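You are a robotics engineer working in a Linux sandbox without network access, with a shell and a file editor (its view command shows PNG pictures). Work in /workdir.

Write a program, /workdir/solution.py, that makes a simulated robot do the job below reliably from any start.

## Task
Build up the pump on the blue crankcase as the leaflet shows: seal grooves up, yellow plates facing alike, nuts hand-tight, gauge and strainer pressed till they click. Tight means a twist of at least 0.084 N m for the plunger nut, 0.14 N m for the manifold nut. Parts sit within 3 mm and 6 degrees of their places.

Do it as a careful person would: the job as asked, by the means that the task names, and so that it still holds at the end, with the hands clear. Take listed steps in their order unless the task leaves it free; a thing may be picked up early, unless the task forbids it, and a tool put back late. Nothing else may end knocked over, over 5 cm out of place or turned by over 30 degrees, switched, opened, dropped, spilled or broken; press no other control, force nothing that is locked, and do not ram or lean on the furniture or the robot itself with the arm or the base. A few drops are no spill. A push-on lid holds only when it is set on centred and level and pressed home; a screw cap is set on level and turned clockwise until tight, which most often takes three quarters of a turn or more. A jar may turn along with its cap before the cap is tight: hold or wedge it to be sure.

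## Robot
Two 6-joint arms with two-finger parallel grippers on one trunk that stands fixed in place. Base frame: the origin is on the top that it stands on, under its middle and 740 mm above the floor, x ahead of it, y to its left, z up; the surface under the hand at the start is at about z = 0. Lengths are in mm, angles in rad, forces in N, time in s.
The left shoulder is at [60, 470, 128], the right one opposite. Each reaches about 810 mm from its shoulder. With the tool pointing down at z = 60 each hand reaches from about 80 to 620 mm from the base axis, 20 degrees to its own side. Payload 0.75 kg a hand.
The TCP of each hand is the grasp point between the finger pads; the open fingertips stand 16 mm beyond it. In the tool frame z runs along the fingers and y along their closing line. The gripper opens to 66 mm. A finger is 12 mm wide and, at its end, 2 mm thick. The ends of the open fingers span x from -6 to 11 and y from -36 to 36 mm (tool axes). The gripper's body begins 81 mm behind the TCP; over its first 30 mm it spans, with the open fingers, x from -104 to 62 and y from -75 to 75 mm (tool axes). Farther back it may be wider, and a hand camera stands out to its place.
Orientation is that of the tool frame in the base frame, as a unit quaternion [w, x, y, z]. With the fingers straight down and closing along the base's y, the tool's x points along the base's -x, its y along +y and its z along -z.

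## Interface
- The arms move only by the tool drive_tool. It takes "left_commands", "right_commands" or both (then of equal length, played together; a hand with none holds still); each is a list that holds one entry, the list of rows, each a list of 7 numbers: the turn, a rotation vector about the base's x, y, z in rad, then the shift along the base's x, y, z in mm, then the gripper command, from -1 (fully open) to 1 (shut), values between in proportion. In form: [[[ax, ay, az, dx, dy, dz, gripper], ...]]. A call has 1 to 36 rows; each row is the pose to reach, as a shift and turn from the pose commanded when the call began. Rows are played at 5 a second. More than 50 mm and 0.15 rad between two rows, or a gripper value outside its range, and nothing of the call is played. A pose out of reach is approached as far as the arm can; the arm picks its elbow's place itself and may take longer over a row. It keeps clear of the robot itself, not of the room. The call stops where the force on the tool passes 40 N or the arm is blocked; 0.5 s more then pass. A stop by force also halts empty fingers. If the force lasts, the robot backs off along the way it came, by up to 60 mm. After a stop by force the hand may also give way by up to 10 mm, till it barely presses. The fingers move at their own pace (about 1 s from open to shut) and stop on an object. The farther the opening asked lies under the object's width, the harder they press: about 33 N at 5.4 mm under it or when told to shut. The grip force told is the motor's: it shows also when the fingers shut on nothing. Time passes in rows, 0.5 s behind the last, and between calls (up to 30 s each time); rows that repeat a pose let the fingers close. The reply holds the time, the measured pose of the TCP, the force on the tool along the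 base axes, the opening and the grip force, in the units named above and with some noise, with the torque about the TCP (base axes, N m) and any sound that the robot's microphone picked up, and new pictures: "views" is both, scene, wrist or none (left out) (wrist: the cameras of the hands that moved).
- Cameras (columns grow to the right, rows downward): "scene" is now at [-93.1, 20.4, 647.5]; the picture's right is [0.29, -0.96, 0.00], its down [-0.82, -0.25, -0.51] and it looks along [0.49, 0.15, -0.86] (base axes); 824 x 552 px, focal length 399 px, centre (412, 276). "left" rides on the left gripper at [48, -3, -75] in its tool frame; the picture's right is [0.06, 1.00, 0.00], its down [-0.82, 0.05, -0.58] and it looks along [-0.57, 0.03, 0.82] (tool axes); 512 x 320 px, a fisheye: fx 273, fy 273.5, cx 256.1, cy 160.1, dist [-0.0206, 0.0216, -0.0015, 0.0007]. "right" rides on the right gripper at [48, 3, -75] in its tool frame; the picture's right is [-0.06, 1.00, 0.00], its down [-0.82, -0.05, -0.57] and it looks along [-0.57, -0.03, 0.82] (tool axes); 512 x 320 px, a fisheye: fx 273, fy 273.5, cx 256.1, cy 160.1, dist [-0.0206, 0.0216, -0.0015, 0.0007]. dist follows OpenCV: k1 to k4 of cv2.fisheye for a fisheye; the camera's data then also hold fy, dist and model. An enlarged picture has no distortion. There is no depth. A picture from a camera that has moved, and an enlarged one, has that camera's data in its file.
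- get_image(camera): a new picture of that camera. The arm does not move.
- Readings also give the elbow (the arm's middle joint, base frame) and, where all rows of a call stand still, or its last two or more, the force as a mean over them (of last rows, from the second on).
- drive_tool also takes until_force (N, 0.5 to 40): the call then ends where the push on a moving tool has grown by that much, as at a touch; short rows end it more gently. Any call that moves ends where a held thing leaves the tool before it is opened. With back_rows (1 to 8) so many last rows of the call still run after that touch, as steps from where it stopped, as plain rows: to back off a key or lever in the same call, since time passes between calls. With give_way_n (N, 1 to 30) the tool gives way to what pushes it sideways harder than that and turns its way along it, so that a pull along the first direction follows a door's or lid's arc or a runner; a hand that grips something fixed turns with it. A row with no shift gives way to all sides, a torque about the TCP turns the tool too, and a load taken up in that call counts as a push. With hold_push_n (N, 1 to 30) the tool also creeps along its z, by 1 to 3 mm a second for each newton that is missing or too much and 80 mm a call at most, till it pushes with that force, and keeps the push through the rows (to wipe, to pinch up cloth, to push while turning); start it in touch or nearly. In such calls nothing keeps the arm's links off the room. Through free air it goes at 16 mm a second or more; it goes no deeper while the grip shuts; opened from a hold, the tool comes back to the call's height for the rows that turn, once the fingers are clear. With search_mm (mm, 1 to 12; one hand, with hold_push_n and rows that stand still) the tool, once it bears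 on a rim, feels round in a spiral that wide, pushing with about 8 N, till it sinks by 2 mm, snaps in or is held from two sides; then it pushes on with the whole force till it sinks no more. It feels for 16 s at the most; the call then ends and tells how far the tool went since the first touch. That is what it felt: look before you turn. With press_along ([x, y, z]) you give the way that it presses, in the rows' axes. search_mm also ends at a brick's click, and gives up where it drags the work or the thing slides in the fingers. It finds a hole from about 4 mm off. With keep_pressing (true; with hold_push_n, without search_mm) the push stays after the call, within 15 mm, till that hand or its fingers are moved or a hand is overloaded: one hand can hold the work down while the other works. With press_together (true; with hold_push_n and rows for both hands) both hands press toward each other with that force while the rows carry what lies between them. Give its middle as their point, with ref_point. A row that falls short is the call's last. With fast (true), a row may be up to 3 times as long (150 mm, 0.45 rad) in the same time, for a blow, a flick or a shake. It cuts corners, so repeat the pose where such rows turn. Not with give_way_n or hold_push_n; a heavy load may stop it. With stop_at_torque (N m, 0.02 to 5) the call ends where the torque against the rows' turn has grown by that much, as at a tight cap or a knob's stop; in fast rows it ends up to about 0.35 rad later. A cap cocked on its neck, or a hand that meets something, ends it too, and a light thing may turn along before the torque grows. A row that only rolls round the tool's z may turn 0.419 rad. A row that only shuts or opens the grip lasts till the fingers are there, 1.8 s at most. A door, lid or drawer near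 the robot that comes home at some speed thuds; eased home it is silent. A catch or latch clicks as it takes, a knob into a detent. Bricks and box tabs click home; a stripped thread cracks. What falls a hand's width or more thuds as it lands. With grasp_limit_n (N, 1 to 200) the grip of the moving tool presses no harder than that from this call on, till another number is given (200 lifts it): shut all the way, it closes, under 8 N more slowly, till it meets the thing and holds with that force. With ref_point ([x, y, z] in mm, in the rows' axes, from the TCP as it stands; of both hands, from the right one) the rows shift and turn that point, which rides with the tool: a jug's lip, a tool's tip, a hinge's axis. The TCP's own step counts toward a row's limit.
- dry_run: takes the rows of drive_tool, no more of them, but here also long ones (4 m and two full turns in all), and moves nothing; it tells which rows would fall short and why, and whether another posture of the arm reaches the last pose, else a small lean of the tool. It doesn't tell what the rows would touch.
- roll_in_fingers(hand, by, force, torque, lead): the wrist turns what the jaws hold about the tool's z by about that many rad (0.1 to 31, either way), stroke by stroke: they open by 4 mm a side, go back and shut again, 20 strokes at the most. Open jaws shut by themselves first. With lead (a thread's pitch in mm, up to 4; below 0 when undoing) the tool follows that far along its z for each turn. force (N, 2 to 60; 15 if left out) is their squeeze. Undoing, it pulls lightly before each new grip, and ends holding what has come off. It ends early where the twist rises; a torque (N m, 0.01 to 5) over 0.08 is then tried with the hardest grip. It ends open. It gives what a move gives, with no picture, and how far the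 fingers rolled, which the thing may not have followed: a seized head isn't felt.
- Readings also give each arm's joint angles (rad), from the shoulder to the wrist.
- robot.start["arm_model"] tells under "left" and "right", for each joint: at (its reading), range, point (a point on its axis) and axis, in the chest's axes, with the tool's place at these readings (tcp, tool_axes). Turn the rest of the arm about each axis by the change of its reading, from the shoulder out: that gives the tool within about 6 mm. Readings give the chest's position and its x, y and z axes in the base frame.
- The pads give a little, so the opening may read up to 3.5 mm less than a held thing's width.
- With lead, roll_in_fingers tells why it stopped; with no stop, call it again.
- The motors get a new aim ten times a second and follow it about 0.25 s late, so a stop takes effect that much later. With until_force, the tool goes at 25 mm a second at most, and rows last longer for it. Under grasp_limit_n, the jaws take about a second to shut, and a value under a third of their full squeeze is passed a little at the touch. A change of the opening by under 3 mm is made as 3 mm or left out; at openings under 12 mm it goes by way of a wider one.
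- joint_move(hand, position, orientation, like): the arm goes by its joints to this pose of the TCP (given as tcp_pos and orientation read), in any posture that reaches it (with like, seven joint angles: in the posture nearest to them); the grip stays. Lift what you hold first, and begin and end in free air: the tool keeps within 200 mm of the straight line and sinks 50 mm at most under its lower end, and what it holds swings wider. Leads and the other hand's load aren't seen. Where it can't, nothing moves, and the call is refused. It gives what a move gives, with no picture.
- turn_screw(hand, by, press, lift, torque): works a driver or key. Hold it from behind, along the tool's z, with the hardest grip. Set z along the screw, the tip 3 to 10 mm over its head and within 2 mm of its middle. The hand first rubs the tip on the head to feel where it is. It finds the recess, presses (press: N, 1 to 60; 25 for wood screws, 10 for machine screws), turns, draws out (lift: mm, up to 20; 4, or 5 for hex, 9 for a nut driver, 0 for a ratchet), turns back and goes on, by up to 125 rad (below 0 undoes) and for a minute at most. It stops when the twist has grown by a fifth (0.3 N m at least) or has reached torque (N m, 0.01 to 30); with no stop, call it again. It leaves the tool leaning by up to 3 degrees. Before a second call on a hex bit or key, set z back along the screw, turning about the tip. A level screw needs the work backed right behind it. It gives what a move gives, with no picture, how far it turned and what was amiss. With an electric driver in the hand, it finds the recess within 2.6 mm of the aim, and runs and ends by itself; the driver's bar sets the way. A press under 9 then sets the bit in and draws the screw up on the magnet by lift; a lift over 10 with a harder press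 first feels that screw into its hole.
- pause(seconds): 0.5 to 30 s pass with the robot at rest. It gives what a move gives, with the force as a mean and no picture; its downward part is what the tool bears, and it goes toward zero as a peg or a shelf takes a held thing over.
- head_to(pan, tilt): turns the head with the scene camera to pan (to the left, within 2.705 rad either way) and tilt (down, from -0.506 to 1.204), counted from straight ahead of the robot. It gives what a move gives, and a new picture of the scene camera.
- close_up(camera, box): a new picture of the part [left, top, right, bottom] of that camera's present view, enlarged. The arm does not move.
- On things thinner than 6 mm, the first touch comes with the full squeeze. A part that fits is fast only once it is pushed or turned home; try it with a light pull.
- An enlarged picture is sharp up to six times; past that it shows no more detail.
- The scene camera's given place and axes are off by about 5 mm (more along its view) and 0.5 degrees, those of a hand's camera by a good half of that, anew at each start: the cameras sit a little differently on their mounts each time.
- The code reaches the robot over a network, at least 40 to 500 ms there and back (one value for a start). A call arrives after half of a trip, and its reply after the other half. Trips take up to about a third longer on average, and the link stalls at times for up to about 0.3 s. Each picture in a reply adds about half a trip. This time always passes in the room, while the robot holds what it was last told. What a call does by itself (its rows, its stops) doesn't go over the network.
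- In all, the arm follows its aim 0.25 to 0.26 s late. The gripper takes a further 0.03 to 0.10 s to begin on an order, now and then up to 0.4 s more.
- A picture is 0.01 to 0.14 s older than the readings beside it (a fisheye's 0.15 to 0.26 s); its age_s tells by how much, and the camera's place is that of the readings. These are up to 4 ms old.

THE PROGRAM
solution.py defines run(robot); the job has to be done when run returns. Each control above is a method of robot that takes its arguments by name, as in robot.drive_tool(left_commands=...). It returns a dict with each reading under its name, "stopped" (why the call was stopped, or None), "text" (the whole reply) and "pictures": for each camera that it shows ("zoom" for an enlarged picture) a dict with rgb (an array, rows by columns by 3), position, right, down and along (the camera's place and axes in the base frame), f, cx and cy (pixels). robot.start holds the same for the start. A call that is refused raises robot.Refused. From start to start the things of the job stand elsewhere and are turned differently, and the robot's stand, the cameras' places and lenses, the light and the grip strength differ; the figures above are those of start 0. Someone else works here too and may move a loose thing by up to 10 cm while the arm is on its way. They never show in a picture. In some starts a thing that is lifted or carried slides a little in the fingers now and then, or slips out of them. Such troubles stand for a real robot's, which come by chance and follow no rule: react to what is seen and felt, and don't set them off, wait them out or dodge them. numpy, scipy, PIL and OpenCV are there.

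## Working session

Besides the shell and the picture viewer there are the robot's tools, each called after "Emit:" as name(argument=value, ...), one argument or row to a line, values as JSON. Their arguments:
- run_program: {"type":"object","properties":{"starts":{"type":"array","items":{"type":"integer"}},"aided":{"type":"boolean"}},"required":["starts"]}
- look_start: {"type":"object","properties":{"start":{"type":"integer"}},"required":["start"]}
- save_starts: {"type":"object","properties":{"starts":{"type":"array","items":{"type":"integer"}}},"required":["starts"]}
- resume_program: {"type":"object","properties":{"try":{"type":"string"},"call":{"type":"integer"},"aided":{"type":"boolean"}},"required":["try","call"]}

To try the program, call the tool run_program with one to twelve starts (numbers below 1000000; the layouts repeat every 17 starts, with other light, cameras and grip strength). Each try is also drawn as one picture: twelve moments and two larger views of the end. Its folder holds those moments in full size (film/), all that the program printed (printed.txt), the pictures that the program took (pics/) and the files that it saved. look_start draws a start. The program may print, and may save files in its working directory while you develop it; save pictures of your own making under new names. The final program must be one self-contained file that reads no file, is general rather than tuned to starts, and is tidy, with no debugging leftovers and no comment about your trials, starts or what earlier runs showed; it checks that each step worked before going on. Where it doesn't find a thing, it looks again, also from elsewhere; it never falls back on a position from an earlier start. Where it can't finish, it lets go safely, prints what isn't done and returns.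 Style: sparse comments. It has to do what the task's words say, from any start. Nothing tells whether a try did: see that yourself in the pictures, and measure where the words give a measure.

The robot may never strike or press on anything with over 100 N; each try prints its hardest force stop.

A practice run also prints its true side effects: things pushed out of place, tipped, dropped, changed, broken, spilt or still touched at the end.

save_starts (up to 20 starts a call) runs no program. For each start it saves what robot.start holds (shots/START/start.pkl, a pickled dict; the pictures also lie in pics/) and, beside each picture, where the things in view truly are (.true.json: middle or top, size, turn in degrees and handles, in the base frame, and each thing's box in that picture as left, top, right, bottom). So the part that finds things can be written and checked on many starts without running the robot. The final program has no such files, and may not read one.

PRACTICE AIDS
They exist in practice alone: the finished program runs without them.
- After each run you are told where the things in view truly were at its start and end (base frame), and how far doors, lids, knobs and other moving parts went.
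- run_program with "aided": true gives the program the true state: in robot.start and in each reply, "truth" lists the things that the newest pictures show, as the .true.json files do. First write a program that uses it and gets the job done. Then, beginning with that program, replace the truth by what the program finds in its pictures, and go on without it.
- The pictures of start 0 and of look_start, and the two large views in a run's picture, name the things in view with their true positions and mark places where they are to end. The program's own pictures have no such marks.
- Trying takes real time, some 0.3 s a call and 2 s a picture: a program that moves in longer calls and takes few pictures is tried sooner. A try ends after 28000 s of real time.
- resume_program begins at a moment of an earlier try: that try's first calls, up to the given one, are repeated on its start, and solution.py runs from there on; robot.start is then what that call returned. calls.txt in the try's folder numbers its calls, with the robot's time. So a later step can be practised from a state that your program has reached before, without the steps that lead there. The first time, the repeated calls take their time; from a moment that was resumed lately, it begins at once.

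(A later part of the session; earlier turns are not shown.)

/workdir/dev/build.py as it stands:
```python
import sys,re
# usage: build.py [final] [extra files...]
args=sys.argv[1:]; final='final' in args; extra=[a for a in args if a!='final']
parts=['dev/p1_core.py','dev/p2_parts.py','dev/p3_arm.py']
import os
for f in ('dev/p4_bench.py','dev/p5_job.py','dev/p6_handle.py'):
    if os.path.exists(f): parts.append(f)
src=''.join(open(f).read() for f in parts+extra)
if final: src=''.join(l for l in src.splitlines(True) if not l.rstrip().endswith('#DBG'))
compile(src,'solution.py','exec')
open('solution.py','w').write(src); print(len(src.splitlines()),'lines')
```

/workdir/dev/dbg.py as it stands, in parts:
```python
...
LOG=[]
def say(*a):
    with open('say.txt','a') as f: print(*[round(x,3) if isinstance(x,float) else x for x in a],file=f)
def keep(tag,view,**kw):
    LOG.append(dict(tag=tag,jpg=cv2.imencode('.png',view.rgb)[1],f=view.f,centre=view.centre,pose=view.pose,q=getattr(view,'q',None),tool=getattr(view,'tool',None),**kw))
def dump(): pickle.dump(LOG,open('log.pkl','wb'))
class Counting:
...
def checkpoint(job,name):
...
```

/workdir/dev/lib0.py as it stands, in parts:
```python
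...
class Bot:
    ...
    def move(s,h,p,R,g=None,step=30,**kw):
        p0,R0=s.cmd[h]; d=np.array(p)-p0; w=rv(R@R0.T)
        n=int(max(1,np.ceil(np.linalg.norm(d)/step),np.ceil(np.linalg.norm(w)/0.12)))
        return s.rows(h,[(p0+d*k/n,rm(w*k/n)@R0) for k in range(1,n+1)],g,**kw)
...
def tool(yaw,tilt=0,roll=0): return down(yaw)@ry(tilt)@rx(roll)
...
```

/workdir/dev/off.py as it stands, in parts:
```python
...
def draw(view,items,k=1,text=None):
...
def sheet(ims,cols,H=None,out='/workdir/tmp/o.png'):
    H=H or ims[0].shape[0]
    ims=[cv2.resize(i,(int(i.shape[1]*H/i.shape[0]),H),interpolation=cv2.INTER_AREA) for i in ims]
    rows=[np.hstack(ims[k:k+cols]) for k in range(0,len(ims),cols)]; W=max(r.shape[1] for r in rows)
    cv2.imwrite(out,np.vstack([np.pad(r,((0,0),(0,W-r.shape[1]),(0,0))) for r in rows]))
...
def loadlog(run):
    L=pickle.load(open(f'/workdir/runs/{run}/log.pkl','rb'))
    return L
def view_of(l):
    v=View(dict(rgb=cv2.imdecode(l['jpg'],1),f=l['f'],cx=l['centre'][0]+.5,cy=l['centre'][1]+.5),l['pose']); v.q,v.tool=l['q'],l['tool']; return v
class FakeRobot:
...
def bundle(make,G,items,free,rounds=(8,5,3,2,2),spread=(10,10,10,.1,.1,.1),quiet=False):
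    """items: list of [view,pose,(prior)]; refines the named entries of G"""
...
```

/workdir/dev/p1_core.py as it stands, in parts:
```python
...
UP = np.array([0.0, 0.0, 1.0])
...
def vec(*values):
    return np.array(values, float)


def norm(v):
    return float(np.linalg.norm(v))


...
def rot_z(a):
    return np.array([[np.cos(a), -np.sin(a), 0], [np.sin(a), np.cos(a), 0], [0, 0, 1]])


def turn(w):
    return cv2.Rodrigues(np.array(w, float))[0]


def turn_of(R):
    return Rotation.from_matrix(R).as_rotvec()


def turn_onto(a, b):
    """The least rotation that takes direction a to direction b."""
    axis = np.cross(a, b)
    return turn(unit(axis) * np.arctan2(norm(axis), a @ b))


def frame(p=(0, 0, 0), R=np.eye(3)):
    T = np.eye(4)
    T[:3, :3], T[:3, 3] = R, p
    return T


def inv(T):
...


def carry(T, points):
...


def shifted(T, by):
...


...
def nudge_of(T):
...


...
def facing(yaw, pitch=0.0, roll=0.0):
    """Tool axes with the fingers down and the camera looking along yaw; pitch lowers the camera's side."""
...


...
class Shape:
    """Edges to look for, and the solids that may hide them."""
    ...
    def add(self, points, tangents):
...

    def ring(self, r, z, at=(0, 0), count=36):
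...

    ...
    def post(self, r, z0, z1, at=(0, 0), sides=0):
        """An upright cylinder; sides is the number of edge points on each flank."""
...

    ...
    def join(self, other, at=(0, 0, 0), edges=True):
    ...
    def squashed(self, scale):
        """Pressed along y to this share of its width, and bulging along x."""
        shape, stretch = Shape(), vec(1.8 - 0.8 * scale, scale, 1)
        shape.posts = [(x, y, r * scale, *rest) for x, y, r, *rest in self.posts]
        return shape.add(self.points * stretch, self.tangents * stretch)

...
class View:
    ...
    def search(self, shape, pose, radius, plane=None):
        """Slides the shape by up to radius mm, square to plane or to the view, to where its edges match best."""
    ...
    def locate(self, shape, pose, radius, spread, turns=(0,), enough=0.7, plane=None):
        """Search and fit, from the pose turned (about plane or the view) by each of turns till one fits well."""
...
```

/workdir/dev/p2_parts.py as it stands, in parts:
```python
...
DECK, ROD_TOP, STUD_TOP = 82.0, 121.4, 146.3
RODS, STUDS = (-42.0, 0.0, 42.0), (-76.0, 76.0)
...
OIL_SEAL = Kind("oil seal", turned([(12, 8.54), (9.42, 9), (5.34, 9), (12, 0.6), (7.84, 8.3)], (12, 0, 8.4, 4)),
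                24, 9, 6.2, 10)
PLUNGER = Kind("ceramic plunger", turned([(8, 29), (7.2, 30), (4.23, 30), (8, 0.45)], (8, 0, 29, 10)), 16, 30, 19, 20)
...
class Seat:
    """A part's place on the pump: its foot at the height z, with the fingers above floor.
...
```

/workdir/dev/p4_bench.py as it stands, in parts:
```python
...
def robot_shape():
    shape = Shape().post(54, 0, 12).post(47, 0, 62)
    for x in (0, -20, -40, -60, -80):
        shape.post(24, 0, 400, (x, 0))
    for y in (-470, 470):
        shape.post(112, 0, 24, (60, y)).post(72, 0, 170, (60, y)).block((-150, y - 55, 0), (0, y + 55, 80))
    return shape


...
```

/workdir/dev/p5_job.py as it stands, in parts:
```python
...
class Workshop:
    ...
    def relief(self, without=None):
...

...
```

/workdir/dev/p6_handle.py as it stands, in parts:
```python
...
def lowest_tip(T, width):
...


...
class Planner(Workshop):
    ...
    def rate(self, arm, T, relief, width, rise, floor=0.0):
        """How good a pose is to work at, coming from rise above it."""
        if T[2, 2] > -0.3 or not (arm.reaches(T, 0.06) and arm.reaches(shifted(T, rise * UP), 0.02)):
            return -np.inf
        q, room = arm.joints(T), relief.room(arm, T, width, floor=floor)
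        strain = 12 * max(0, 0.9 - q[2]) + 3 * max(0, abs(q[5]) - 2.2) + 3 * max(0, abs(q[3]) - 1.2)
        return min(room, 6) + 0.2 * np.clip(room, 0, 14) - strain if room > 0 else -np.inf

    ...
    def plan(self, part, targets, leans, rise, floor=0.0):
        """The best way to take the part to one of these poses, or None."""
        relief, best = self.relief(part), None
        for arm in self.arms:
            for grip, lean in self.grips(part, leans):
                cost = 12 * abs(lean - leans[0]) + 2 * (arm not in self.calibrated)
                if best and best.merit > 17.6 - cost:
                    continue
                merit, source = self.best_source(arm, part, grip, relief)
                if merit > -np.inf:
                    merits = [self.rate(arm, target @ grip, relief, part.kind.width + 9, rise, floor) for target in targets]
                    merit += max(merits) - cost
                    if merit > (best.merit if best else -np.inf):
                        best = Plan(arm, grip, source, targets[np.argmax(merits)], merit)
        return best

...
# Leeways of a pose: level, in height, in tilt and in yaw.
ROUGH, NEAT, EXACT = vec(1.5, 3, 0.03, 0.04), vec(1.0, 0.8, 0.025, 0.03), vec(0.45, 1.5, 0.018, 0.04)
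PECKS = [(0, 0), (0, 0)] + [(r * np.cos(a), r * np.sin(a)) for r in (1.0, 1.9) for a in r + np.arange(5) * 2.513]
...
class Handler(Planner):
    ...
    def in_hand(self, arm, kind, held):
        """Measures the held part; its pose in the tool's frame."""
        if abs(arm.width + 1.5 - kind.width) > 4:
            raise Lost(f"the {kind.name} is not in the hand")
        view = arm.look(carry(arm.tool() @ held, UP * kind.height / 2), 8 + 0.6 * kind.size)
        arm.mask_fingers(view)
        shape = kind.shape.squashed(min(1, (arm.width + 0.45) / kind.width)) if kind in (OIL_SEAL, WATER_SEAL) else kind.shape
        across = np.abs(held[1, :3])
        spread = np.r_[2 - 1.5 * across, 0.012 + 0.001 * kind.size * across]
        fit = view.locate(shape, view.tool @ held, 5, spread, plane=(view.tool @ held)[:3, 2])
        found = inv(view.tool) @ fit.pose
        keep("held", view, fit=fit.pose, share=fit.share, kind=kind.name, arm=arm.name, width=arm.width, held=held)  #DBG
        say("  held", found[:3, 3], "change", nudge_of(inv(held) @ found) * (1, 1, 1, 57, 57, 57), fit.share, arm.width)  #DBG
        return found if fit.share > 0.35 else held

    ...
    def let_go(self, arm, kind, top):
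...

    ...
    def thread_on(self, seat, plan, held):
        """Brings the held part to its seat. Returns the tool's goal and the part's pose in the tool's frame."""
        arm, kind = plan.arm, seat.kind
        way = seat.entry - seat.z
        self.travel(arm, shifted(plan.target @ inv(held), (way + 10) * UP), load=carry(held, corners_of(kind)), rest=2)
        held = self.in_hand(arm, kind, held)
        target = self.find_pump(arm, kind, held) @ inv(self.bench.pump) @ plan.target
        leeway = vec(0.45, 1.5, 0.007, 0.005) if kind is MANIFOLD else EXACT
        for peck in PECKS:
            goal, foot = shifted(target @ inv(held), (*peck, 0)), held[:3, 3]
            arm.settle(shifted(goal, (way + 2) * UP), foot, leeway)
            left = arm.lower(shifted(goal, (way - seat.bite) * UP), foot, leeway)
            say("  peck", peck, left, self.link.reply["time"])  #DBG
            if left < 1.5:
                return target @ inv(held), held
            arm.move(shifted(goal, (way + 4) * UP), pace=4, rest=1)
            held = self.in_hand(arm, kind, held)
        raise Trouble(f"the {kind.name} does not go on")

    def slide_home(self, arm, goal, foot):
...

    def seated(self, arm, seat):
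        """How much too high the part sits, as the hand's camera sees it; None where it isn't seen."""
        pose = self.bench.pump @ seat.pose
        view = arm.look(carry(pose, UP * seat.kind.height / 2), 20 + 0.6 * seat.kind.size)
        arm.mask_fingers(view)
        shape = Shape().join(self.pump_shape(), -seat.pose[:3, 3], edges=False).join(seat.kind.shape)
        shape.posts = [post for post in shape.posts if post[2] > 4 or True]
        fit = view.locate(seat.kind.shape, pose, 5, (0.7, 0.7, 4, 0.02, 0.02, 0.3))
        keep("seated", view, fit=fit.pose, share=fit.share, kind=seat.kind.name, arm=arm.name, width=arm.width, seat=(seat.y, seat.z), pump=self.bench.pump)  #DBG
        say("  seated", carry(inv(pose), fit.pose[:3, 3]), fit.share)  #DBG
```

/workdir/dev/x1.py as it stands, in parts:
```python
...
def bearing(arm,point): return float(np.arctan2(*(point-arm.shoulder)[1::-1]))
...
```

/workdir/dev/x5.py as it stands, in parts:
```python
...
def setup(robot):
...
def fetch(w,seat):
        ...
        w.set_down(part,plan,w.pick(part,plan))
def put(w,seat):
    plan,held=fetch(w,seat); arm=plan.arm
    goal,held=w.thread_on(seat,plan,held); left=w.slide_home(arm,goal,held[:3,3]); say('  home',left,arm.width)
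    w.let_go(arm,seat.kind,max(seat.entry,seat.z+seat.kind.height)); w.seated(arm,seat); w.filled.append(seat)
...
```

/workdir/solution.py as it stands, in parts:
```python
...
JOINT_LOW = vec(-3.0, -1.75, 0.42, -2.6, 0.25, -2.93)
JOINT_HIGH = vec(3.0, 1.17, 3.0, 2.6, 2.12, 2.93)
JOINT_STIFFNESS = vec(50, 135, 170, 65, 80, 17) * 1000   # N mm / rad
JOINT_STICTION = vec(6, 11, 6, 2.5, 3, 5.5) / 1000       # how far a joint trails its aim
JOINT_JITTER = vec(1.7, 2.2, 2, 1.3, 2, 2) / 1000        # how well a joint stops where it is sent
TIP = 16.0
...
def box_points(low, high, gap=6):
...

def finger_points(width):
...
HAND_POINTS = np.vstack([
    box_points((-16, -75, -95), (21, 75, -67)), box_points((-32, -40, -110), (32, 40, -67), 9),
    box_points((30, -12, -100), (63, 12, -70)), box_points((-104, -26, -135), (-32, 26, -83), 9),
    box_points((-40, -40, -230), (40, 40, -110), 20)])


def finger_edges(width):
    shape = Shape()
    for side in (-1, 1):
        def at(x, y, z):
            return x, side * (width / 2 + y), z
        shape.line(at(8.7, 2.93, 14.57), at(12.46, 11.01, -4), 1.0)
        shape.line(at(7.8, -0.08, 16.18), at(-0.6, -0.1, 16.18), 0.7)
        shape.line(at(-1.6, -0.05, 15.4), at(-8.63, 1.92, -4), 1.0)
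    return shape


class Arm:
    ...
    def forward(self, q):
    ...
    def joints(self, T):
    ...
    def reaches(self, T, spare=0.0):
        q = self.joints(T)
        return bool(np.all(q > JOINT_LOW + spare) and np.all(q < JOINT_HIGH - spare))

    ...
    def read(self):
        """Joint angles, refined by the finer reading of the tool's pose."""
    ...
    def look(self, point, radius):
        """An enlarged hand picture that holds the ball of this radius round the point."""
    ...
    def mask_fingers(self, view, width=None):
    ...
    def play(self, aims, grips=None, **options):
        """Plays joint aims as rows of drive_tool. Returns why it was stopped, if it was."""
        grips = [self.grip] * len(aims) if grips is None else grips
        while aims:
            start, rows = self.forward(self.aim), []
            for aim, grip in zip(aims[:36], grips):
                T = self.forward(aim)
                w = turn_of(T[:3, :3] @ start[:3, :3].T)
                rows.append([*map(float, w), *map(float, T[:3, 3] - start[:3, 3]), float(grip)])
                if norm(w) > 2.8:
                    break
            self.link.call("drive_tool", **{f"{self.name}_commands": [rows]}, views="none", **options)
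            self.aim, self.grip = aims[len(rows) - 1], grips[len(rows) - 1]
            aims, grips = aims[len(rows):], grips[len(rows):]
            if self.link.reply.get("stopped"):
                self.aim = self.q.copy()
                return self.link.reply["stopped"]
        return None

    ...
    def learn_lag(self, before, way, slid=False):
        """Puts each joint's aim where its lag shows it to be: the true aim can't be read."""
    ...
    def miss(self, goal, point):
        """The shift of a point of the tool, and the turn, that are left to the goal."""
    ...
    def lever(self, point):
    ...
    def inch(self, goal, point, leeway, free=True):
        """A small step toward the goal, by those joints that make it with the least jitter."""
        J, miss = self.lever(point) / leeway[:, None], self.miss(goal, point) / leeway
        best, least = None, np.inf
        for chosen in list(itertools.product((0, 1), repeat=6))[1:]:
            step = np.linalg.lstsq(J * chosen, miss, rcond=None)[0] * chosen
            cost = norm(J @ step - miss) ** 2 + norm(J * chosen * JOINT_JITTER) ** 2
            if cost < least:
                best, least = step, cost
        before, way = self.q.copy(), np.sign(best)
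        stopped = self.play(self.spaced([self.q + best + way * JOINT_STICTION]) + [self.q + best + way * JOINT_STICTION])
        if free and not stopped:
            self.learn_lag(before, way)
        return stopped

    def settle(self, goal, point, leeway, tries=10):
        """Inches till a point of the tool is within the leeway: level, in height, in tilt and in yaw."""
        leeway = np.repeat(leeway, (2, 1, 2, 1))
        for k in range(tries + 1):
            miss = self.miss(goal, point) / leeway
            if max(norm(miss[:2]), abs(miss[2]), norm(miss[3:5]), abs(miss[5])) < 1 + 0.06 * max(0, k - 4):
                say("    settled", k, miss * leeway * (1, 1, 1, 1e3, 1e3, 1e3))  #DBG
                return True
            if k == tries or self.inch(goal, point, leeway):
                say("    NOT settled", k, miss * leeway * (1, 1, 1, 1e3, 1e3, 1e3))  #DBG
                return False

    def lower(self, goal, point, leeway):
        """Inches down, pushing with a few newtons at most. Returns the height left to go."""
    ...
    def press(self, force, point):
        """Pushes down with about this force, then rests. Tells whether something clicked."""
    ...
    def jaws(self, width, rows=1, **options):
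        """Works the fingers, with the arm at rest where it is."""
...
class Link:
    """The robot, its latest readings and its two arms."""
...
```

```bash
cd /workdir && cut -c1-170 runs/021_start0/say.txt | head -120
```

```text
CHECKPOINT cal call 41 t 104.0
oil seal -42.0 left 17.0 lean 0.0 t 104.0 cpu 2.128
  see oil seal [122.23 204.13  -0.58] moved [ 0.57  1.76 -0.58] 0.904
  see oil seal [122.27 204.31  -0.63] moved [ 0.04  0.18 -0.05] 0.813
    settled 2 [-0.29  1.07 -0.99 -2.14  0.48 -1.33]
    settled 3 [-0.23  0.91 -0.46  4.59  2.82 -1.45]
  shut 21.8 8.6 [-0.23  0.91 -0.46] 139.3
  held [ 1.94  0.16 21.5 ] change [ 1.09  0.17 -1.85  0.31  2.48  0.07] 0.546 21.8
  held [ 1.85  0.12 21.74] change [ 0.1  -0.04 -0.23  0.13  0.11 -0.03] 0.472 21.8
  pump [-0.29 -0.17  0.13  0.07  0.12  0.07] 0.979
    NOT settled 10 [ -0.17   0.8   -1.26 -15.61  22.01  -1.13]
    lower [ 0.65 -0.08 -6.41] [-2.7, 4.3, -0.5]
    lower [ 0.06  1.31 -3.62] [-1.8, 3.5, 0.8]
    lower [ 1.07  2.63 -1.7 ] [5.2, -11.1, 0.9]
    lower [ 0.02  1.78 -1.31] [-0.5, 2.1, 2.2]
    lower [-0.6   0.85  2.07] [-0.7, 2.6, 1.0]
  peck (0, 0) -2.074 165.2
    lower [ 0.97  1.64 -9.82] [-1.2, 1.9, 4.7]
    lower [-0.38  1.29 -5.95] [-0.7, 1.8, 5.1]
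    lower [-0.27  1.3  -5.95] [-2.9, 5.1, 1.0]
    lower [-0.32  1.33 -5.94] [-3.2, 6.9, 3.6]
    lower [-0.34  1.27 -6.1 ] [3.0, -2.8, 14.9]
  home 3.599 23.5
  seated [-0.02 -0.6   0.56] 0.431
oil seal 0.0 left 17.0 lean 0.0 t 175.9 cpu 1.618
  see oil seal [371.13 294.86  -0.49] moved [ 1.58 -2.49 -0.49] 0.873
  see oil seal [371.21 295.01  -0.46] moved [0.08 0.14 0.03] 0.729
    settled 1 [ 0.08  0.22  0.2  -0.06  6.49  2.66]
    settled 0 [ 0.09 -0.44 -0.64 -2.9   1.62  4.91]
  shut 21.8 8.8 [ 0.83 -0.56 -0.32] 191.7
  held [ 1.96  0.12 21.42] change [ 1.3   0.12 -1.58 -0.    2.51 -0.1 ] 0.524 21.8
  held [ 2.29  0.14 20.89] change [-0.36  0.02  0.51  0.18  0.7   0.04] 0.445 21.8
  pump [-0.17  0.15  0.14  0.1   0.21  0.04] 0.991
    settled 2 [-0.24 -0.25 -0.63  4.23 -4.7  -3.61]
    lower [ 0.23  0.18 -7.79] [0.1, -1.2, 3.5]
    lower [-0.27 -0.32 -6.6 ] [-0.9, -0.8, 3.4]
    lower [ 0.21 -0.16 -4.54] [-1.6, 0.0, 2.1]
    lower [-0.08 -0.42 -3.21] [-0.6, -0.2, 3.4]
    lower [ 0.11 -0.33 -1.47] [-0.4, -0.1, 2.7]
    lower [ 0.1  -0.42 -1.38] [-0.4, -0.2, 2.5]
    lower [0.24 0.15 2.  ] [-2.3, 2.4, 2.0]
  peck (0, 0) -1.997 209.3
    lower [-0.4  -0.13 -9.68] [1.1, -2.6, 4.4]
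    lower [-0.25  1.02 -7.22] [-0.4, -2.3, 6.8]
    lower [-0.25  1.03 -7.22] [-1.5, -2.3, 4.1]
    lower [-0.25  1.03 -7.22] [-2.1, -0.8, 9.9]
    lower [-0.26  1.02 -7.22] [-3.3, 3.6, 9.7]
  home 4.717 23.2
  seated [-0.23 -1.15  2.19] 0.513
oil seal 42.0 left 16.4 lean 0.0 t 220.1 cpu 0.56
  see oil seal [126.92 349.08   0.89] moved [3.   1.67 0.89] 0.912
  TEXT 120 drive_tool ["left hand out of reach, approached as far as the arm can: row 2 (row 2: the arm would meet the robot's body; short by 5.0 mm and 0.0 rad)"]
  see oil seal [126.93 349.02   0.29] moved [ 0.01 -0.07 -0.6 ] 0.884
  TEXT 122 drive_tool ["left hand out of reach, approached as far as the arm can: row 1 (row 1: the arm would meet the robot's body; short by 12.0 mm and 0.017 rad)"]
  TEXT 123 drive_tool ["left hand out of reach, approached as far as the arm can: row 1 (row 1: the arm would meet the robot's body; short by 11.0 mm and 0.017 rad)"]
  TEXT 124 drive_tool ["left hand out of reach, approached as far as the arm can: row 1 (row 1: the arm would meet the robot's body; short by 13.0 mm and 0.017 rad)"]
  TEXT 125 drive_tool ["left hand out of reach, approached as far as the arm can: row 1 (row 1: the arm would meet the robot's body; short by 13.0 mm and 0.017 rad)"]
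  TEXT 126 drive_tool ["left hand out of reach, approached as far as the arm can: row 1 (row 1: the arm would meet the robot's body; short by 14.0 mm and 0.017 rad)"]
  TEXT 127 drive_tool ["left hand out of reach, approached as far as the arm can: row 1 (row 1: the arm would meet the robot's body; short by 14.0 mm and 0.017 rad)"]
  TEXT 128 drive_tool ["left hand out of reach, approached as far as the arm can: row 1 (row 1: the arm would meet the robot's body; short by 14.0 mm and 0.017 rad)"]
  TEXT 129 drive_tool ["left hand out of reach, approached as far as the arm can: row 1 (row 1: the arm would meet the robot's body; short by 13.0 mm and 0.017 rad)"]
  TEXT 130 drive_tool ["left hand out of reach, approached as far as the arm can: row 1 (row 1: the arm would meet the robot's body; short by 14.0 mm and 0.017 rad)"]
  TEXT 131 drive_tool ["left hand out of reach, approached as far as the arm can: row 1 (row 1: the arm would meet the robot's body; short by 14.0 mm and 0.017 rad)"]
    NOT settled 10 [ -0.48  -0.88 -12.76  -4.97  12.74  -1.08]
  TEXT 132 drive_tool ["left hand out of reach, approached as far as the arm can: row 1 (row 1: the arm would meet the robot's body; short by 4.0 mm and 0.0 rad)"]
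  TEXT 133 drive_tool ["left hand out of reach, approached as far as the arm can: row 1 (row 1: the arm would meet the robot's body; short by 20.0 mm and 0.017 rad)"]
  TEXT 134 drive_tool ["left hand out of reach, approached as far as the arm can: row 1 (row 1: the arm would meet the robot's body; short by 25.0 mm and 0.017 rad)"]
  TEXT 135 drive_tool ["left hand out of reach, approached as far as the arm can: row 1 (row 1: the arm would meet the robot's body; short by 24.0 mm and 0.017 rad)"]
  TEXT 136 drive_tool ["left hand out of reach, approached as far as the arm can: row 1 (row 1: the arm would meet the robot's body; short by 23.0 mm and 0.017 rad)"]
  TEXT 137 drive_tool ["left hand out of reach, approached as far as the arm can: row 1 (row 1: the arm would meet the robot's body; short by 27.0 mm and 0.017 rad)"]
  TEXT 138 drive_tool ["left hand out of reach, approached as far as the arm can: row 1 (row 1: the arm would meet the robot's body; short by 25.0 mm and 0.017 rad)"]
  TEXT 139 drive_tool ["left hand out of reach, approached as far as the arm can: row 1 (row 1: the arm would meet the robot's body; short by 24.0 mm and 0.017 rad)"]
  TEXT 140 drive_tool ["left hand out of reach, approached as far as the arm can: row 1 (row 1: the arm would meet the robot's body; short by 26.0 mm and 0.017 rad)"]
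  TEXT 141 drive_tool ["left hand out of reach, approached as far as the arm can: row 1 (row 1: the arm would meet the robot's body; short by 26.0 mm and 0.017 rad)"]
  TEXT 142 drive_tool ["left hand out of reach, approached as far as the arm can: row 1 (row 1: the arm would meet the robot's body; short by 23.0 mm and 0.017 rad)"]
    NOT settled 10 [ -0.37  -1.09 -24.62  -5.83  11.86  -1.49]
  shut 0.0 25.6 [ -0.87  -0.59 -24.88] 249.7
```

```bash
cd /workdir && cat > dev/x4.py <<'EOF'

def run(robot):
    try: go(Counting(robot))
    finally: dump()
def go(robot):
    link=Link(robot); L,R=link.arms; rng=np.random.default_rng(int(robot.start['left_tcp_pos'][0]))
    raw=robot._r
    if abs(robot.start['left_tcp_pos'][0]-342.9)<1:
      L.move(frame((200,250,200),facing(-1)),rest=2); L.play([L.q.copy()])
      def probe(tag,Ts):
        S=L.forward(L.aim); rows=[[*map(float,turn_of(T[:3,:3]@S[:3,:3].T)),*map(float,T[:3,3]-S[:3,3]),-1.] for T in Ts]
        try: txt=raw.dry_run(left_commands=[rows])['text']
        except Exception as e: txt='EXC '+str(e)
        LOG.append(dict(tag=tag,Ts=Ts,text=txt))
      for z in (15,70):
        for lean in (0,.4):
          for yaw in np.arange(-5,6)*np.pi/6:
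            b=-1.1; Rm=turn(lean*rot_z(b)[:,1])@facing(b+yaw)
            probe(('base',z,lean,yaw),[frame(L.shoulder*(1,1,0)+rot_z(b)@vec(r,0,z),Rm) for r in range(250,70,-5)])
      for b in (0.7,1.3,1.7):
        for lean in (0,-.4):
          for yaw in np.arange(-5,6,2)*np.pi/6:
            Ts=[frame(rot_z(b)@vec(r,0,15)) for r in range(230,50,-5)]
            Ts=[frame(T[:3,3],turn(lean*rot_z(L.bearing(T[:3,3]))[:,1])@facing(L.bearing(T[:3,3])+yaw)) for T in Ts]
            probe(('mast',b,lean,yaw),Ts)
    pt=vec(0,0,20)
    for arm,p in ((L,(275,230,190)),(L,(275,-10,190)),(R,(275,-10,190)),(R,(330,-300,100))):
        if arm is R: L.move(frame((260,470,300),facing(0)))
        G=frame(p,facing(arm.bearing(p)+.5)); arm.move(shifted(G,40*UP),G,rest=2)
        for k in range(45):
            step=rng.choice([0,0,1,1,2],6)*rng.normal(0,.004,6); step[np.abs(step)<.001]=0; step-=np.where(step!=0,.3*(arm.q-arm.joints(G)),0)
            before,way,aim0=arm.q.copy(),np.sign(step),arm.aim.copy(); a=arm.q+step+way*JOINT_STICTION
            arm.play([a]*2); arm.learn_lag(before,way)
            LOG.append(dict(tag='inch',arm=arm.name,p=p,before=before,step=step,after=arm.q.copy(),aim0=aim0,a=a,aim1=arm.aim.copy()))
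EOF
python dev/build.py dev/dbg.py dev/x4.py
```

```text
1398 lines
```

Emit:
run_program(
  starts=[0,2],
)

```text
start 0: the program ran to its end; ended at 210 s after 268 calls; force stops 0; side effects: none; picture: runs/022_start0/film.png
truly, at the start (base frame, mm): oil seal middle [114.0, 195.0, 4.0], turned 106.0 degrees; ceramic plunger middle [358.0, 158.0, 15.0], turned -38.0 degrees; seal housing middle [74.0, 136.0, 6.0], turned 48.0 degrees; water seal middle [320.0, -45.0, 5.0], turned -178.0 degrees; oil seal middle [118.0, 340.0, 4.0], turned 164.0 degrees; ceramic plunger middle [278.0, 363.0, 15.0], turned -100.0 degrees; seal housing middle [430.0, 104.0, 6.0], turned -146.0 degrees; water seal middle [182.0, 28.0, 5.0], turned -80.0 degrees; oil seal middle [363.0, 287.0, 4.0], turned -81.0 degrees; ceramic plunger middle [422.0, 183.0, 15.0], turned 82.0 degrees; seal housing middle [294.0, -183.0, 6.0], turned 66.0 degrees; water seal middle [344.0, -103.0, 5.0], turned -30.0 degrees; pump manifold middle [453.0, -75.0, 26.0], turned 100.0 degrees; plunger nut middle [475.0, 198.0, 6.0], turned 56.0 degrees; plunger nut middle [484.0, 466.0, 6.0], turned 72.0 degrees; plunger nut middle [317.0, 377.0, 6.0], turned -56.0 degrees
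truly, at the end (base frame, mm): oil seal middle [114.0, 195.0, 4.0], turned 106.0 degrees; ceramic plunger middle [358.0, 158.0, 15.0], turned -38.0 degrees; seal housing middle [74.0, 136.0, 6.0], turned 48.0 degrees; water seal middle [320.0, -45.0, 5.0], turned -178.0 degrees; oil seal middle [118.0, 340.0, 4.0], turned 164.0 degrees; ceramic plunger middle [278.0, 363.0, 15.0], turned -100.0 degrees; seal housing middle [430.0, 104.0, 6.0], turned -146.0 degrees; water seal middle [182.0, 28.0, 5.0], turned -80.0 degrees; oil seal middle [363.0, 287.0, 4.0], turned -81.0 degrees; ceramic plunger middle [422.0, 183.0, 15.0], turned 82.0 degrees; seal housing middle [294.0, -183.0, 6.0], turned 66.0 degrees; water seal middle [344.0, -103.0, 5.0], turned -30.0 degrees; pump manifold middle [453.0, -75.0, 26.0], turned 100.0 degrees; plunger nut middle [475.0, 198.0, 6.0], turned 56.0 degrees; plunger nut middle [484.0, 466.0, 6.0], turned 72.0 degrees; plunger nut middle [317.0, 377.0, 6.0], turned -56.0 degrees

start 2: the program ran to its end; ended at 210 s after 186 calls; force stops 0; side effects: none; picture: runs/022_start2/film.png
truly, at the start (base frame, mm): oil seal middle [203.0, 36.0, 4.0], turned 7.0 degrees; ceramic plunger middle [114.0, -59.0, 15.0], turned 96.0 degrees; seal housing middle [151.0, -126.0, 6.0], turned -88.0 degrees; water seal middle [277.0, -189.0, 5.0], turned -149.0 degrees; oil seal middle [267.0, 273.0, 4.0], turned 65.0 degrees; ceramic plunger middle [433.0, 71.0, 15.0], turned 121.0 degrees; seal housing middle [217.0, -166.0, 6.0], turned 124.0 degrees; water seal middle [382.0, 66.0, 5.0], turned -155.0 degrees; oil seal middle [234.0, 168.0, 4.0], turned -17.0 degrees; ceramic plunger middle [407.0, 1.0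, 15.0], turned -152.0 degrees; seal housing middle [78.0, -347.0, 6.0], turned -24.0 degrees; water seal middle [291.0, -268.0, 5.0], turned -123.0 degrees; pump manifold middle [432.0, -282.0, 26.0], turned -67.0 degrees; plunger nut middle [172.0, 189.0, 6.0], turned 160.0 degrees; plunger nut middle [475.0, 271.0, 6.0], turned -8.0 degrees; plunger nut middle [153.0, 77.0, 6.0], turned 161.0 degrees
truly, at the end (base frame, mm): oil seal middle [203.0, 36.0, 4.0], turned 7.0 degrees; ceramic plunger middle [114.0, -59.0, 15.0], turned 96.0 degrees; seal housing middle [151.0, -126.0, 6.0], turned -88.0 degrees; water seal middle [277.0, -189.0, 5.0], turned -149.0 degrees; oil seal middle [267.0, 273.0, 4.0], turned 65.0 degrees; ceramic plunger middle [433.0, 71.0, 15.0], turned 121.0 degrees; seal housing middle [217.0, -166.0, 6.0], turned 124.0 degrees; water seal middle [382.0, 66.0, 5.0], turned -155.0 degrees; oil seal middle [234.0, 168.0, 4.0], turned -17.0 degrees; ceramic plunger middle [407.0, 1.0, 15.0], turned -152.0 degrees; seal housing middle [78.0, -347.0, 6.0], turned -24.0 degrees; water seal middle [291.0, -268.0, 5.0], turned -123.0 degrees; pump manifold middle [465.0, -226.0, 26.0], turned -71.0 degrees; plunger nut middle [172.0, 189.0, 6.0], turned 160.0 degrees; plunger nut middle [475.0, 271.0, 6.0], turned -8.0 degrees; plunger nut middle [153.0, 77.0, 6.0], turned 161.0 degrees
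```

```bash
cd /workdir && cat > tmp/a.py <<'EOF'
exec(open('dev/off.py').read())
L=loadlog('022_start0')
P=[l for l in L if l['tag']!='inch']
print(P[0]['text'][:1200]); print(P[50]['text'][:600])
EOF
python tmp/a.py
```

```text
left hand would fall short: row 20, 21, 22, 23, 24, 25, 26, 27, 28, 29, 30, 31, 32, 33, 34, 35, 36 (row 20: the arm would meet the robot's body; short by 7.0 mm and 0.0 rad; no clear posture reaches the last pose from here)
left hand would fall short: row 27, 28, 29, 30, 31, 32, 33, 34, 35, 36 (row 27: the arm would meet the robot's body; short by 4.0 mm and 4.782 rad; no clear posture reaches the last pose from here)
```

```bash
cd /workdir && cat > tmp/a.py <<'EOF'
exec(open('dev/off.py').read())
import re,collections
L=loadlog('022_start0')
P=[l for l in L if l['tag']!='inch']
arm=Link(FakeRobot()).arms[0]
out=collections.defaultdict(list)
for l in P:
    m=re.search(r'row (\d+): ([^;]*);',l['text']); k=l['tag']
    c=arm.shoulder[:2] if k[0]=='base' else 0
    if m:
        T=l['Ts'][int(m.group(1))-1]; r=norm(T[:2,3]-c); why='B' if 'body' in m.group(2) else m.group(2)[:12]
        H=carry(T,np.vstack([HAND_POINTS,finger_points(66)])); d=np.linalg.norm(H[:,:2]-c,axis=1); i=d.argmin()
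        out[k[:3]].append('%d%s(%d@%d)'%(r,why,d[i],H[i,2]))
    else: out[k[:3]].append('ok')
for k,v in out.items(): print(k,' '.join(v))
I=[l for s in (0,2) for l in loadlog('022_start%d'%s) if l['tag']=='inch']
for p in sorted({(l['arm'],l['p']) for l in I}):
  J=[l for l in I if (l['arm'],l['p'])==p]
  S=np.array([l['step'] for l in J])*1e3; D=np.array([l['after']-l['before'] for l in J])*1e3; print(p)
  for name,sel in (('still',S==0),('small',(S!=0)&(abs(S)<4)),('big',abs(S)>=4)):
    E=(D-S)*np.where(S==0,1,np.sign(S))
    print('  ',name,' '.join('%5.1f+-%.1f'%(E[sel[:,j],j].mean(),E[sel[:,j],j].std()) for j in range(6)))
EOF
python tmp/a.py
```

```text
('base', 15, 0) 155B(59@150) 170B(99@110) 165B(90@110) 165B(91@110) 145B(87@115) 130B(67@115) 160B(101@115) 170B(96@110) 165B(90@110) 165B(95@110) 145B(51@150)
('base', 15, 0.4) 135B(78@131) 145B(104@84) 145B(102@105) 140B(97@85) 125B(98@103) 114B(84@104) 135B(108@103) 145B(102@85) 145B(102@105) 140B(99@84) 120B(64@131)
('base', 70, 0) 140B(47@205) 150B(80@165) 150B(75@165) 145B(72@165) 130B(72@170) 120B(57@170) 140B(82@170) 150B(77@165) 150B(75@165) 140B(71@165) 130B(39@205)
('base', 70, 0.4) 130B(73@186) 140B(99@139) 145B(102@160) 140B(97@140) 125B(98@158) 120B(89@159) 135B(108@158) 145B(102@140) 140B(97@160) 130B(89@139) 120B(64@186)
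('mast', 0.7, 0) 105B(29@110) 85B(28@150) 95B(9@150) 105B(29@110) 85B(29@245) 80B(19@115)
('mast', 0.7, -0.4) 100B(43@98) 80B(39@82) 80B(5@124) 95B(41@96) 80B(35@82) 60B(21@99)
('mast', 1.3, 0) 229joint 6 at i(165@110) 105B(28@110) 124B(20@150) 90B(32@150) 105B(28@110) 85B(23@115)
('mast', 1.3, -0.4) 229joint 6 at i(190@80) 90B(45@105) 65B(16@128) 75B(41@125) 90B(45@105) 65B(37@103)
('mast', 1.7, 0) 230joint 6 at i(166@115) 104B(27@110) 99B(43@245) 125B(19@150) 104B(30@110) 99B(40@63)
('mast', 1.7, -0.4) 230joint 6 at i(195@103) 90B(43@105) 80B(49@79) ok 90B(44@105) 80B(46@80)
('left', (275, -10, 190))
   still   0.1+-1.2   0.7+-3.7   0.9+-5.5   0.2+-1.8   1.9+-6.0  -0.4+-1.3
   small  -1.2+-1.8   0.6+-4.9   2.7+-8.0   0.7+-2.6   1.8+-4.4   0.5+-2.5
   big  -5.3+-7.2  -5.1+-5.8  -0.6+-6.6  -0.1+-2.9   1.0+-7.1  -1.9+-4.9
('left', (275, 230, 190))
   still   0.1+-0.6  -0.1+-0.6   0.0+-0.8   0.1+-2.0  -0.4+-2.4   0.1+-1.7
   small   1.0+-2.3   2.6+-2.8  -0.8+-1.8   0.9+-1.6   1.2+-3.1   1.2+-2.9
   big  -0.1+-2.7   2.3+-3.2  -0.0+-3.7   0.6+-2.1   0.4+-2.6  -0.6+-4.9
('right', (275, -10, 190))
   still   0.0+-0.5  -0.1+-0.9  -0.5+-4.1   0.5+-1.9  -1.5+-4.3   0.1+-0.9
   small   0.4+-2.2   0.4+-3.5   3.9+-6.4   0.7+-2.5   1.3+-4.2   1.2+-2.6
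   big  -0.2+-2.4  -4.2+-5.9   1.3+-6.7   1.1+-2.6   3.2+-5.0  -1.1+-3.3
('right', (330, -300, 100))
   still   0.1+-0.8  -0.1+-0.6  -0.1+-0.9  -0.4+-2.0  -0.1+-2.4  -0.3+-1.7
   small   0.5+-2.2   1.1+-2.0   0.7+-3.1   1.5+-2.9   1.4+-3.2   1.7+-2.9
   big  -0.2+-3.3   1.7+-3.2  -1.0+-3.1   0.1+-2.6   0.2+-3.1   0.9+-5.2
```

```bash
cd /workdir && cat > tmp/a.py <<'EOF'
exec(open('dev/off.py').read())
import re,collections
L=loadlog('022_start0')
P=[l for l in L if l['tag']!='inch']
arm=Link(FakeRobot()).arms[0]
for hx in (30,40):
  B=np.vstack([box_points((-hx,-75,-95),(hx,75,-67),10),box_points((-10,-40,-60),(10,40,16),10)])
  out=collections.defaultdict(list)
  for l in P:
    m=re.search(r'row (\d+): ([^;]*);',l['text']); k=l['tag']
    c=arm.shoulder[:2] if k[0]=='base' else 0
    if m and 'body' in m.group(2):
        T=l['Ts'][int(m.group(1))-1]
        H=carry(T,B); d=np.linalg.norm(H[:,:2]-c,axis=1); i=d.argmin()
        out[k[:3]].append('%d@%d'%(d[i],H[i,2]))
  for k,v in out.items(): print(k,' '.join(v))
EOF
python tmp/a.py
```

```text
('base', 15, 0) 104@110 90@110 90@110 85@110 95@110 100@110 108@110 90@110 90@110 85@110 95@110
('base', 15, 0.4) 106@11 98@107 101@15 93@107 97@11 99@4 106@11 98@107 101@15 93@107 92@11
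('base', 70, 0) 91@165 70@165 75@165 66@165 82@165 90@165 91@165 70@165 75@165 61@165 82@165
('base', 70, 0.4) 101@66 93@162 101@70 93@162 97@66 104@59 106@66 98@162 96@70 83@162 92@66
('mast', 0.7, 0) 29@110 35@110 58@110 29@110 35@110 45@110
('mast', 0.7, -0.4) 40@101 32@105 59@-2 36@101 32@105 41@0
('mast', 1.3, 0) 28@110 88@110 38@110 28@110 50@110
('mast', 1.3, -0.4) 45@105 46@7 44@11 45@105 46@7
('mast', 1.7, 0) 24@110 36@110 93@110 24@110 36@110
('mast', 1.7, -0.4) 42@105 43@11 42@105 43@11
('base', 15, 0) 94@110 85@110 90@110 80@110 85@110 90@110 98@110 85@110 90@110 80@110 85@110
('base', 15, 0.4) 104@104 92@109 101@15 87@109 95@104 99@4 104@104 92@109 101@15 87@109 91@104
('base', 70, 0) 81@165 65@165 75@165 60@165 72@165 80@165 81@165 65@165 75@165 55@165 72@165
('base', 70, 0.4) 100@159 87@164 101@70 87@164 95@159 104@59 104@159 92@164 96@70 77@164 91@159
('mast', 0.7, 0) 29@110 25@110 48@110 29@110 25@110 35@110
('mast', 0.7, -0.4) 39@104 22@105 59@-2 34@104 22@105 41@0
('mast', 1.3, 0) 28@110 78@110 28@110 28@110 40@110
('mast', 1.3, -0.4) 45@105 46@7 44@11 45@105 46@7
('mast', 1.7, 0) 24@110 26@110 83@110 24@110 26@110
('mast', 1.7, -0.4) 42@105 41@104 42@105 41@104
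```

```bash
cd /workdir && cat > tmp/a.py <<'EOF'
exec(open('dev/off.py').read())
L=[l for l in loadlog('021_start0') if l['tag']=='held']
def make(G):
    s=Shape()
    for i,(r,z) in enumerate([(12, 8.54), (9.42, 9), (5.34, 9), (12, 0.6), (7.84, 8.3),(5.34,0.3)]):
        t=Shape().ring(r,z); k=vec(1+G['x%d'%i]/r,1+G['y%d'%i]/r,1); s.add(t.points*k,t.tangents*k)
    s.post(11,0,8.4,sides=0); return s
G={f'{a}{i}':(.7 if a=='x' else -.85) for a in 'xy' for i in range(6)}
items=[]
for l in L:
    v=view_of(l); a=Link(FakeRobot()).arms[0]; a.width=l['width']; a.mask_fingers(v); P=v.tool@shifted(l['held'],(0,0,0)); items.append([v,P,P])
G=bundle(make,G,items,[k for k in G if k[1]!='5'],spread=(1,.5,.5,.005,.005,.005),rounds=(14,10,8,5,3,2,2))
for it,l in zip(items,L): print(nudge_of(inv(it[2])@it[1])*[1,1,1,57,57,57])
sheet([draw(it[0],[(make(G),it[1],(0,255,0))]) for it in items[::2]]+[np.uint8(255*(view_of(l).rgb[:,:,::-1]/255)**.45) for l in L[::2]],4,470)
EOF
python tmp/a.py
```

```text
share 0.665 {'x0': (0.28, 0.04), 'x1': (0.26, 0.04), 'x2': (0.17, 0.03), 'x3': (0.06, 0.05), 'x4': (0.36, 0.03), 'y0': (-0.64, 0.04), 'y1': (-0.85, 0.03), 'y2': (-0.26, 0.02), 'y3': (-0.71, 0.04), 'y4': (-0.83, 0.03)}
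[ 0.83  0.14 -0.88  0.2   0.43  0.04]
[-0.46 -0.01  0.74  0.12 -0.46  0.04]
[ 1.12  0.14 -0.77  0.06  0.52  0.02]
[-0.43  0.    0.84  0.06 -0.55  0.03]
```

View /workdir/tmp/o.png

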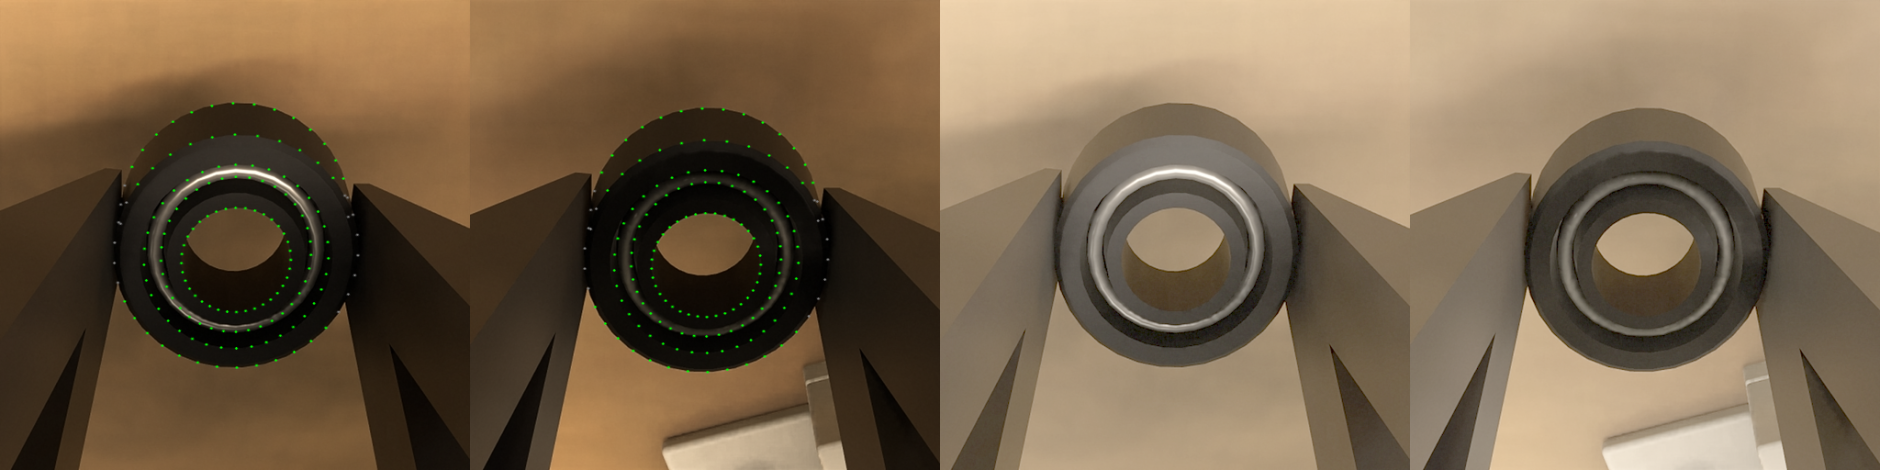

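```bash
cd /workdir && cat > tmp/ed.py <<'EOF'
def sub(f,a,b,n=1):
    f={'1':'dev/p1_core.py','2':'dev/p2_parts.py','3':'dev/p3_arm.py','4':'dev/p4_bench.py','5':'dev/p5_job.py','6':'dev/p6_handle.py','7':'dev/p7_run.py'}.get(f,f)
    s=open(f).read(); assert a in s,(f,a); open(f,'w').write(s.replace(a,b) if n==0 else s.replace(a,b,n))
def between(f,a,b,new):
    f={'1':'dev/p1_core.py','2':'dev/p2_parts.py','3':'dev/p3_arm.py','4':'dev/p4_bench.py','5':'dev/p5_job.py','6':'dev/p6_handle.py','7':'dev/p7_run.py'}.get(f,f)
    s=open(f).read(); i=s.index(a); j=s.index(b,i) if b else len(s); open(f,'w').write(s[:i]+new+s[j:])
EOF
python - <<'EOF'
exec(open('tmp/ed.py').read())
sub('1',"vec(1.8 - 0.8 * scale, scale, 1)","vec(1.25 - 0.25 * scale, scale, 1)")
sub('3',"vec(6, 11, 6, 2.5, 3, 5.5) / 1000       #","vec(5.5, 9.5, 6, 1.9, 2.3, 5) / 1000    #")
sub('3',"vec(1.7, 2.2, 2, 1.3, 2, 2) / 1000        # how well a joint stops where it is sent","vec(2.2, 2.5, 2.5, 1.2, 1.5, 2) / 1000    # the scatter that moving a joint adds")
sub('3',"""        return bool(np.all(q > JOINT_LOW + spare) and np.all(q < JOINT_HIGH - spare))""",
"""        body = carry(self.forward(q), HAND_BODY)
        near_base = (np.linalg.norm(body[:, :2] - self.shoulder[:2], axis=1) < 113) & (body[:, 2] < 175)
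        return bool(np.all(q > JOINT_LOW + spare) and np.all(q < JOINT_HIGH - spare) and not near_base.any())""")
sub('3',"""def finger_edges(""","""# What the robot keeps away from the foot of its arm.
HAND_BODY = np.vstack([box_points((-30, -75, -95), (30, 75, -67), 30), box_points((-10, -30, -60), (10, 30, TIP), 40)])


def finger_edges(""")
sub('3',"(40, 40, -110), 20)])\n\n\n# What","(40, 40, -110), 20)])\n# What")
sub('3',"""            if self.link.reply.get("stopped"):
                self.aim = self.q.copy()
                return self.link.reply["stopped"]
""","""            short = "out of reach" in self.link.reply.get("text", "")
            if self.link.reply.get("stopped") or short:
                self.aim = self.q.copy()
                return self.link.reply.get("stopped") or "out of reach"
""")
sub('3',"J, miss = self.lever(point) / leeway[:, None], self.miss(goal, point) / leeway","leeway = leeway * (1, 1, 0.8, 0.6, 0.6, 0.6)\n        J, miss = self.lever(point) / leeway[:, None], self.miss(goal, point) / leeway")
sub('3',"tries=10","tries=8")
sub('3',"< 1 + 0.06 * max(0, k - 4)","< 1 + 0.12 * max(0, k - 2)")
sub('4',"shape = Shape().post(54, 0, 12).post(47, 0, 62)","shape = Shape().post(56, 0, 66)")
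sub('4',"shape.post(24, 0, 400, (x, 0))","shape.post(32, 0, 400, (x, 0))")
sub('6',"strain = 12 * max(0, 0.9 - q[2])","strain = 10 * max(0, 1.3 - q[2])")
sub('6',"cost = 12 * abs(lean - leans[0])","cost = 9 * abs(lean - leans[0])")
sub('6',"vec(1.5, 3, 0.03, 0.04), vec(1.0, 0.8, 0.025, 0.03), vec(0.45, 1.5, 0.018, 0.04)","vec(1.8, 3, 0.035, 0.05), vec(1.2, 0.8, 0.03, 0.04), vec(0.7, 1.5, 0.022, 0.05)")
sub('6',"vec(0.45, 1.5, 0.007, 0.005)","vec(0.7, 1.5, 0.01, 0.007)")
sub('6',"(arm.width + 0.45)","(arm.width + 0.4)")
between('6',"    def seated(self",None,'''    def tamp(self, arm, seat, pump, width, force):
        """Presses a ring home with the fingertips. Returns how much too high its top then is."""
        top = carry(pump, (0, seat.y, seat.z + seat.kind.height))
        tip, R = vec(3.5, 0, TIP), arm.tool()[:3, :3]
        goal = frame(top, turn_onto(R[:, 2], -UP) @ R) @ frame(-tip)
        if self.rate(arm, goal, self.relief(), width, 20, top[2]) == -np.inf:
            goal = frame(top, R) @ frame(-tip)
            goal = shifted(goal, UP * (top[2] - lowest_tip(goal, width)))
        arm.move(shifted(goal, 11 * UP), pace=5, rest=1)
        arm.settle(shifted(goal, 11 * UP), tip, vec(1.2, 2, 0.02, 0.05))
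        arm.jaws(width, 2)
        arm.lower(shifted(goal, -3 * UP), tip, NEAT * (1, 2, 0.7, 1))
        say("  before tamp", -arm.miss(goal, tip)[2], arm.width)  #DBG
        arm.press(force, tip)
        say("  after tamp", -arm.miss(goal, tip)[2])  #DBG
        return -arm.miss(goal, tip)[2]

    def seated(self, arm, seat):
        """How much too high the part sits, as the hand's camera sees it; None where it isn't seen."""
        pose = self.bench.pump @ seat.pose
        view = arm.look(carry(pose, UP * seat.kind.height / 2), 20 + 0.6 * seat.kind.size)
        arm.mask_fingers(view)
        fit = view.locate(seat.kind.shape, pose, 5, (0.7, 0.7, 4, 0.02, 0.02, 0.3))
        keep("seated", view, fit=fit.pose, share=fit.share, kind=seat.kind.name, arm=arm.name, width=arm.width, seat=(seat.y, seat.z), pump=self.bench.pump)  #DBG
        say("  seated", carry(inv(pose), fit.pose[:3, 3]), fit.share)  #DBG
''')
between('dev/x5.py',"def put(",None,'''def put(w,seat,tamp=None):
    plan,held=fetch(w,seat); arm=plan.arm
    goal,held=w.thread_on(seat,plan,held); left=w.slide_home(arm,goal,held[:3,3]); say('  home',left,arm.width)
    if tamp:
        arm.jaws(seat.kind.width+9,2); w.tamp(arm,seat,goal@held@inv(plan.target)@w.bench.pump,*tamp)
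    w.let_go(arm,seat.kind,max(seat.entry,seat.z+seat.kind.height)); w.seated(arm,seat); w.filled.append(seat)
import time
def go(robot):
    w=setup(robot); checkpoint(w,'cal')
    for y in RODS: put(w,Seat(OIL_SEAL,y,DECK-9,DECK,ROD_TOP,6),(19,12))
    for y in RODS: put(w,Seat(PLUNGER,y,DECK,DECK,ROD_TOP,6))
    checkpoint(w,'plungers')
''')
EOF
python dev/build.py dev/dbg.py dev/x5.py
```

```text
1420 lines
```

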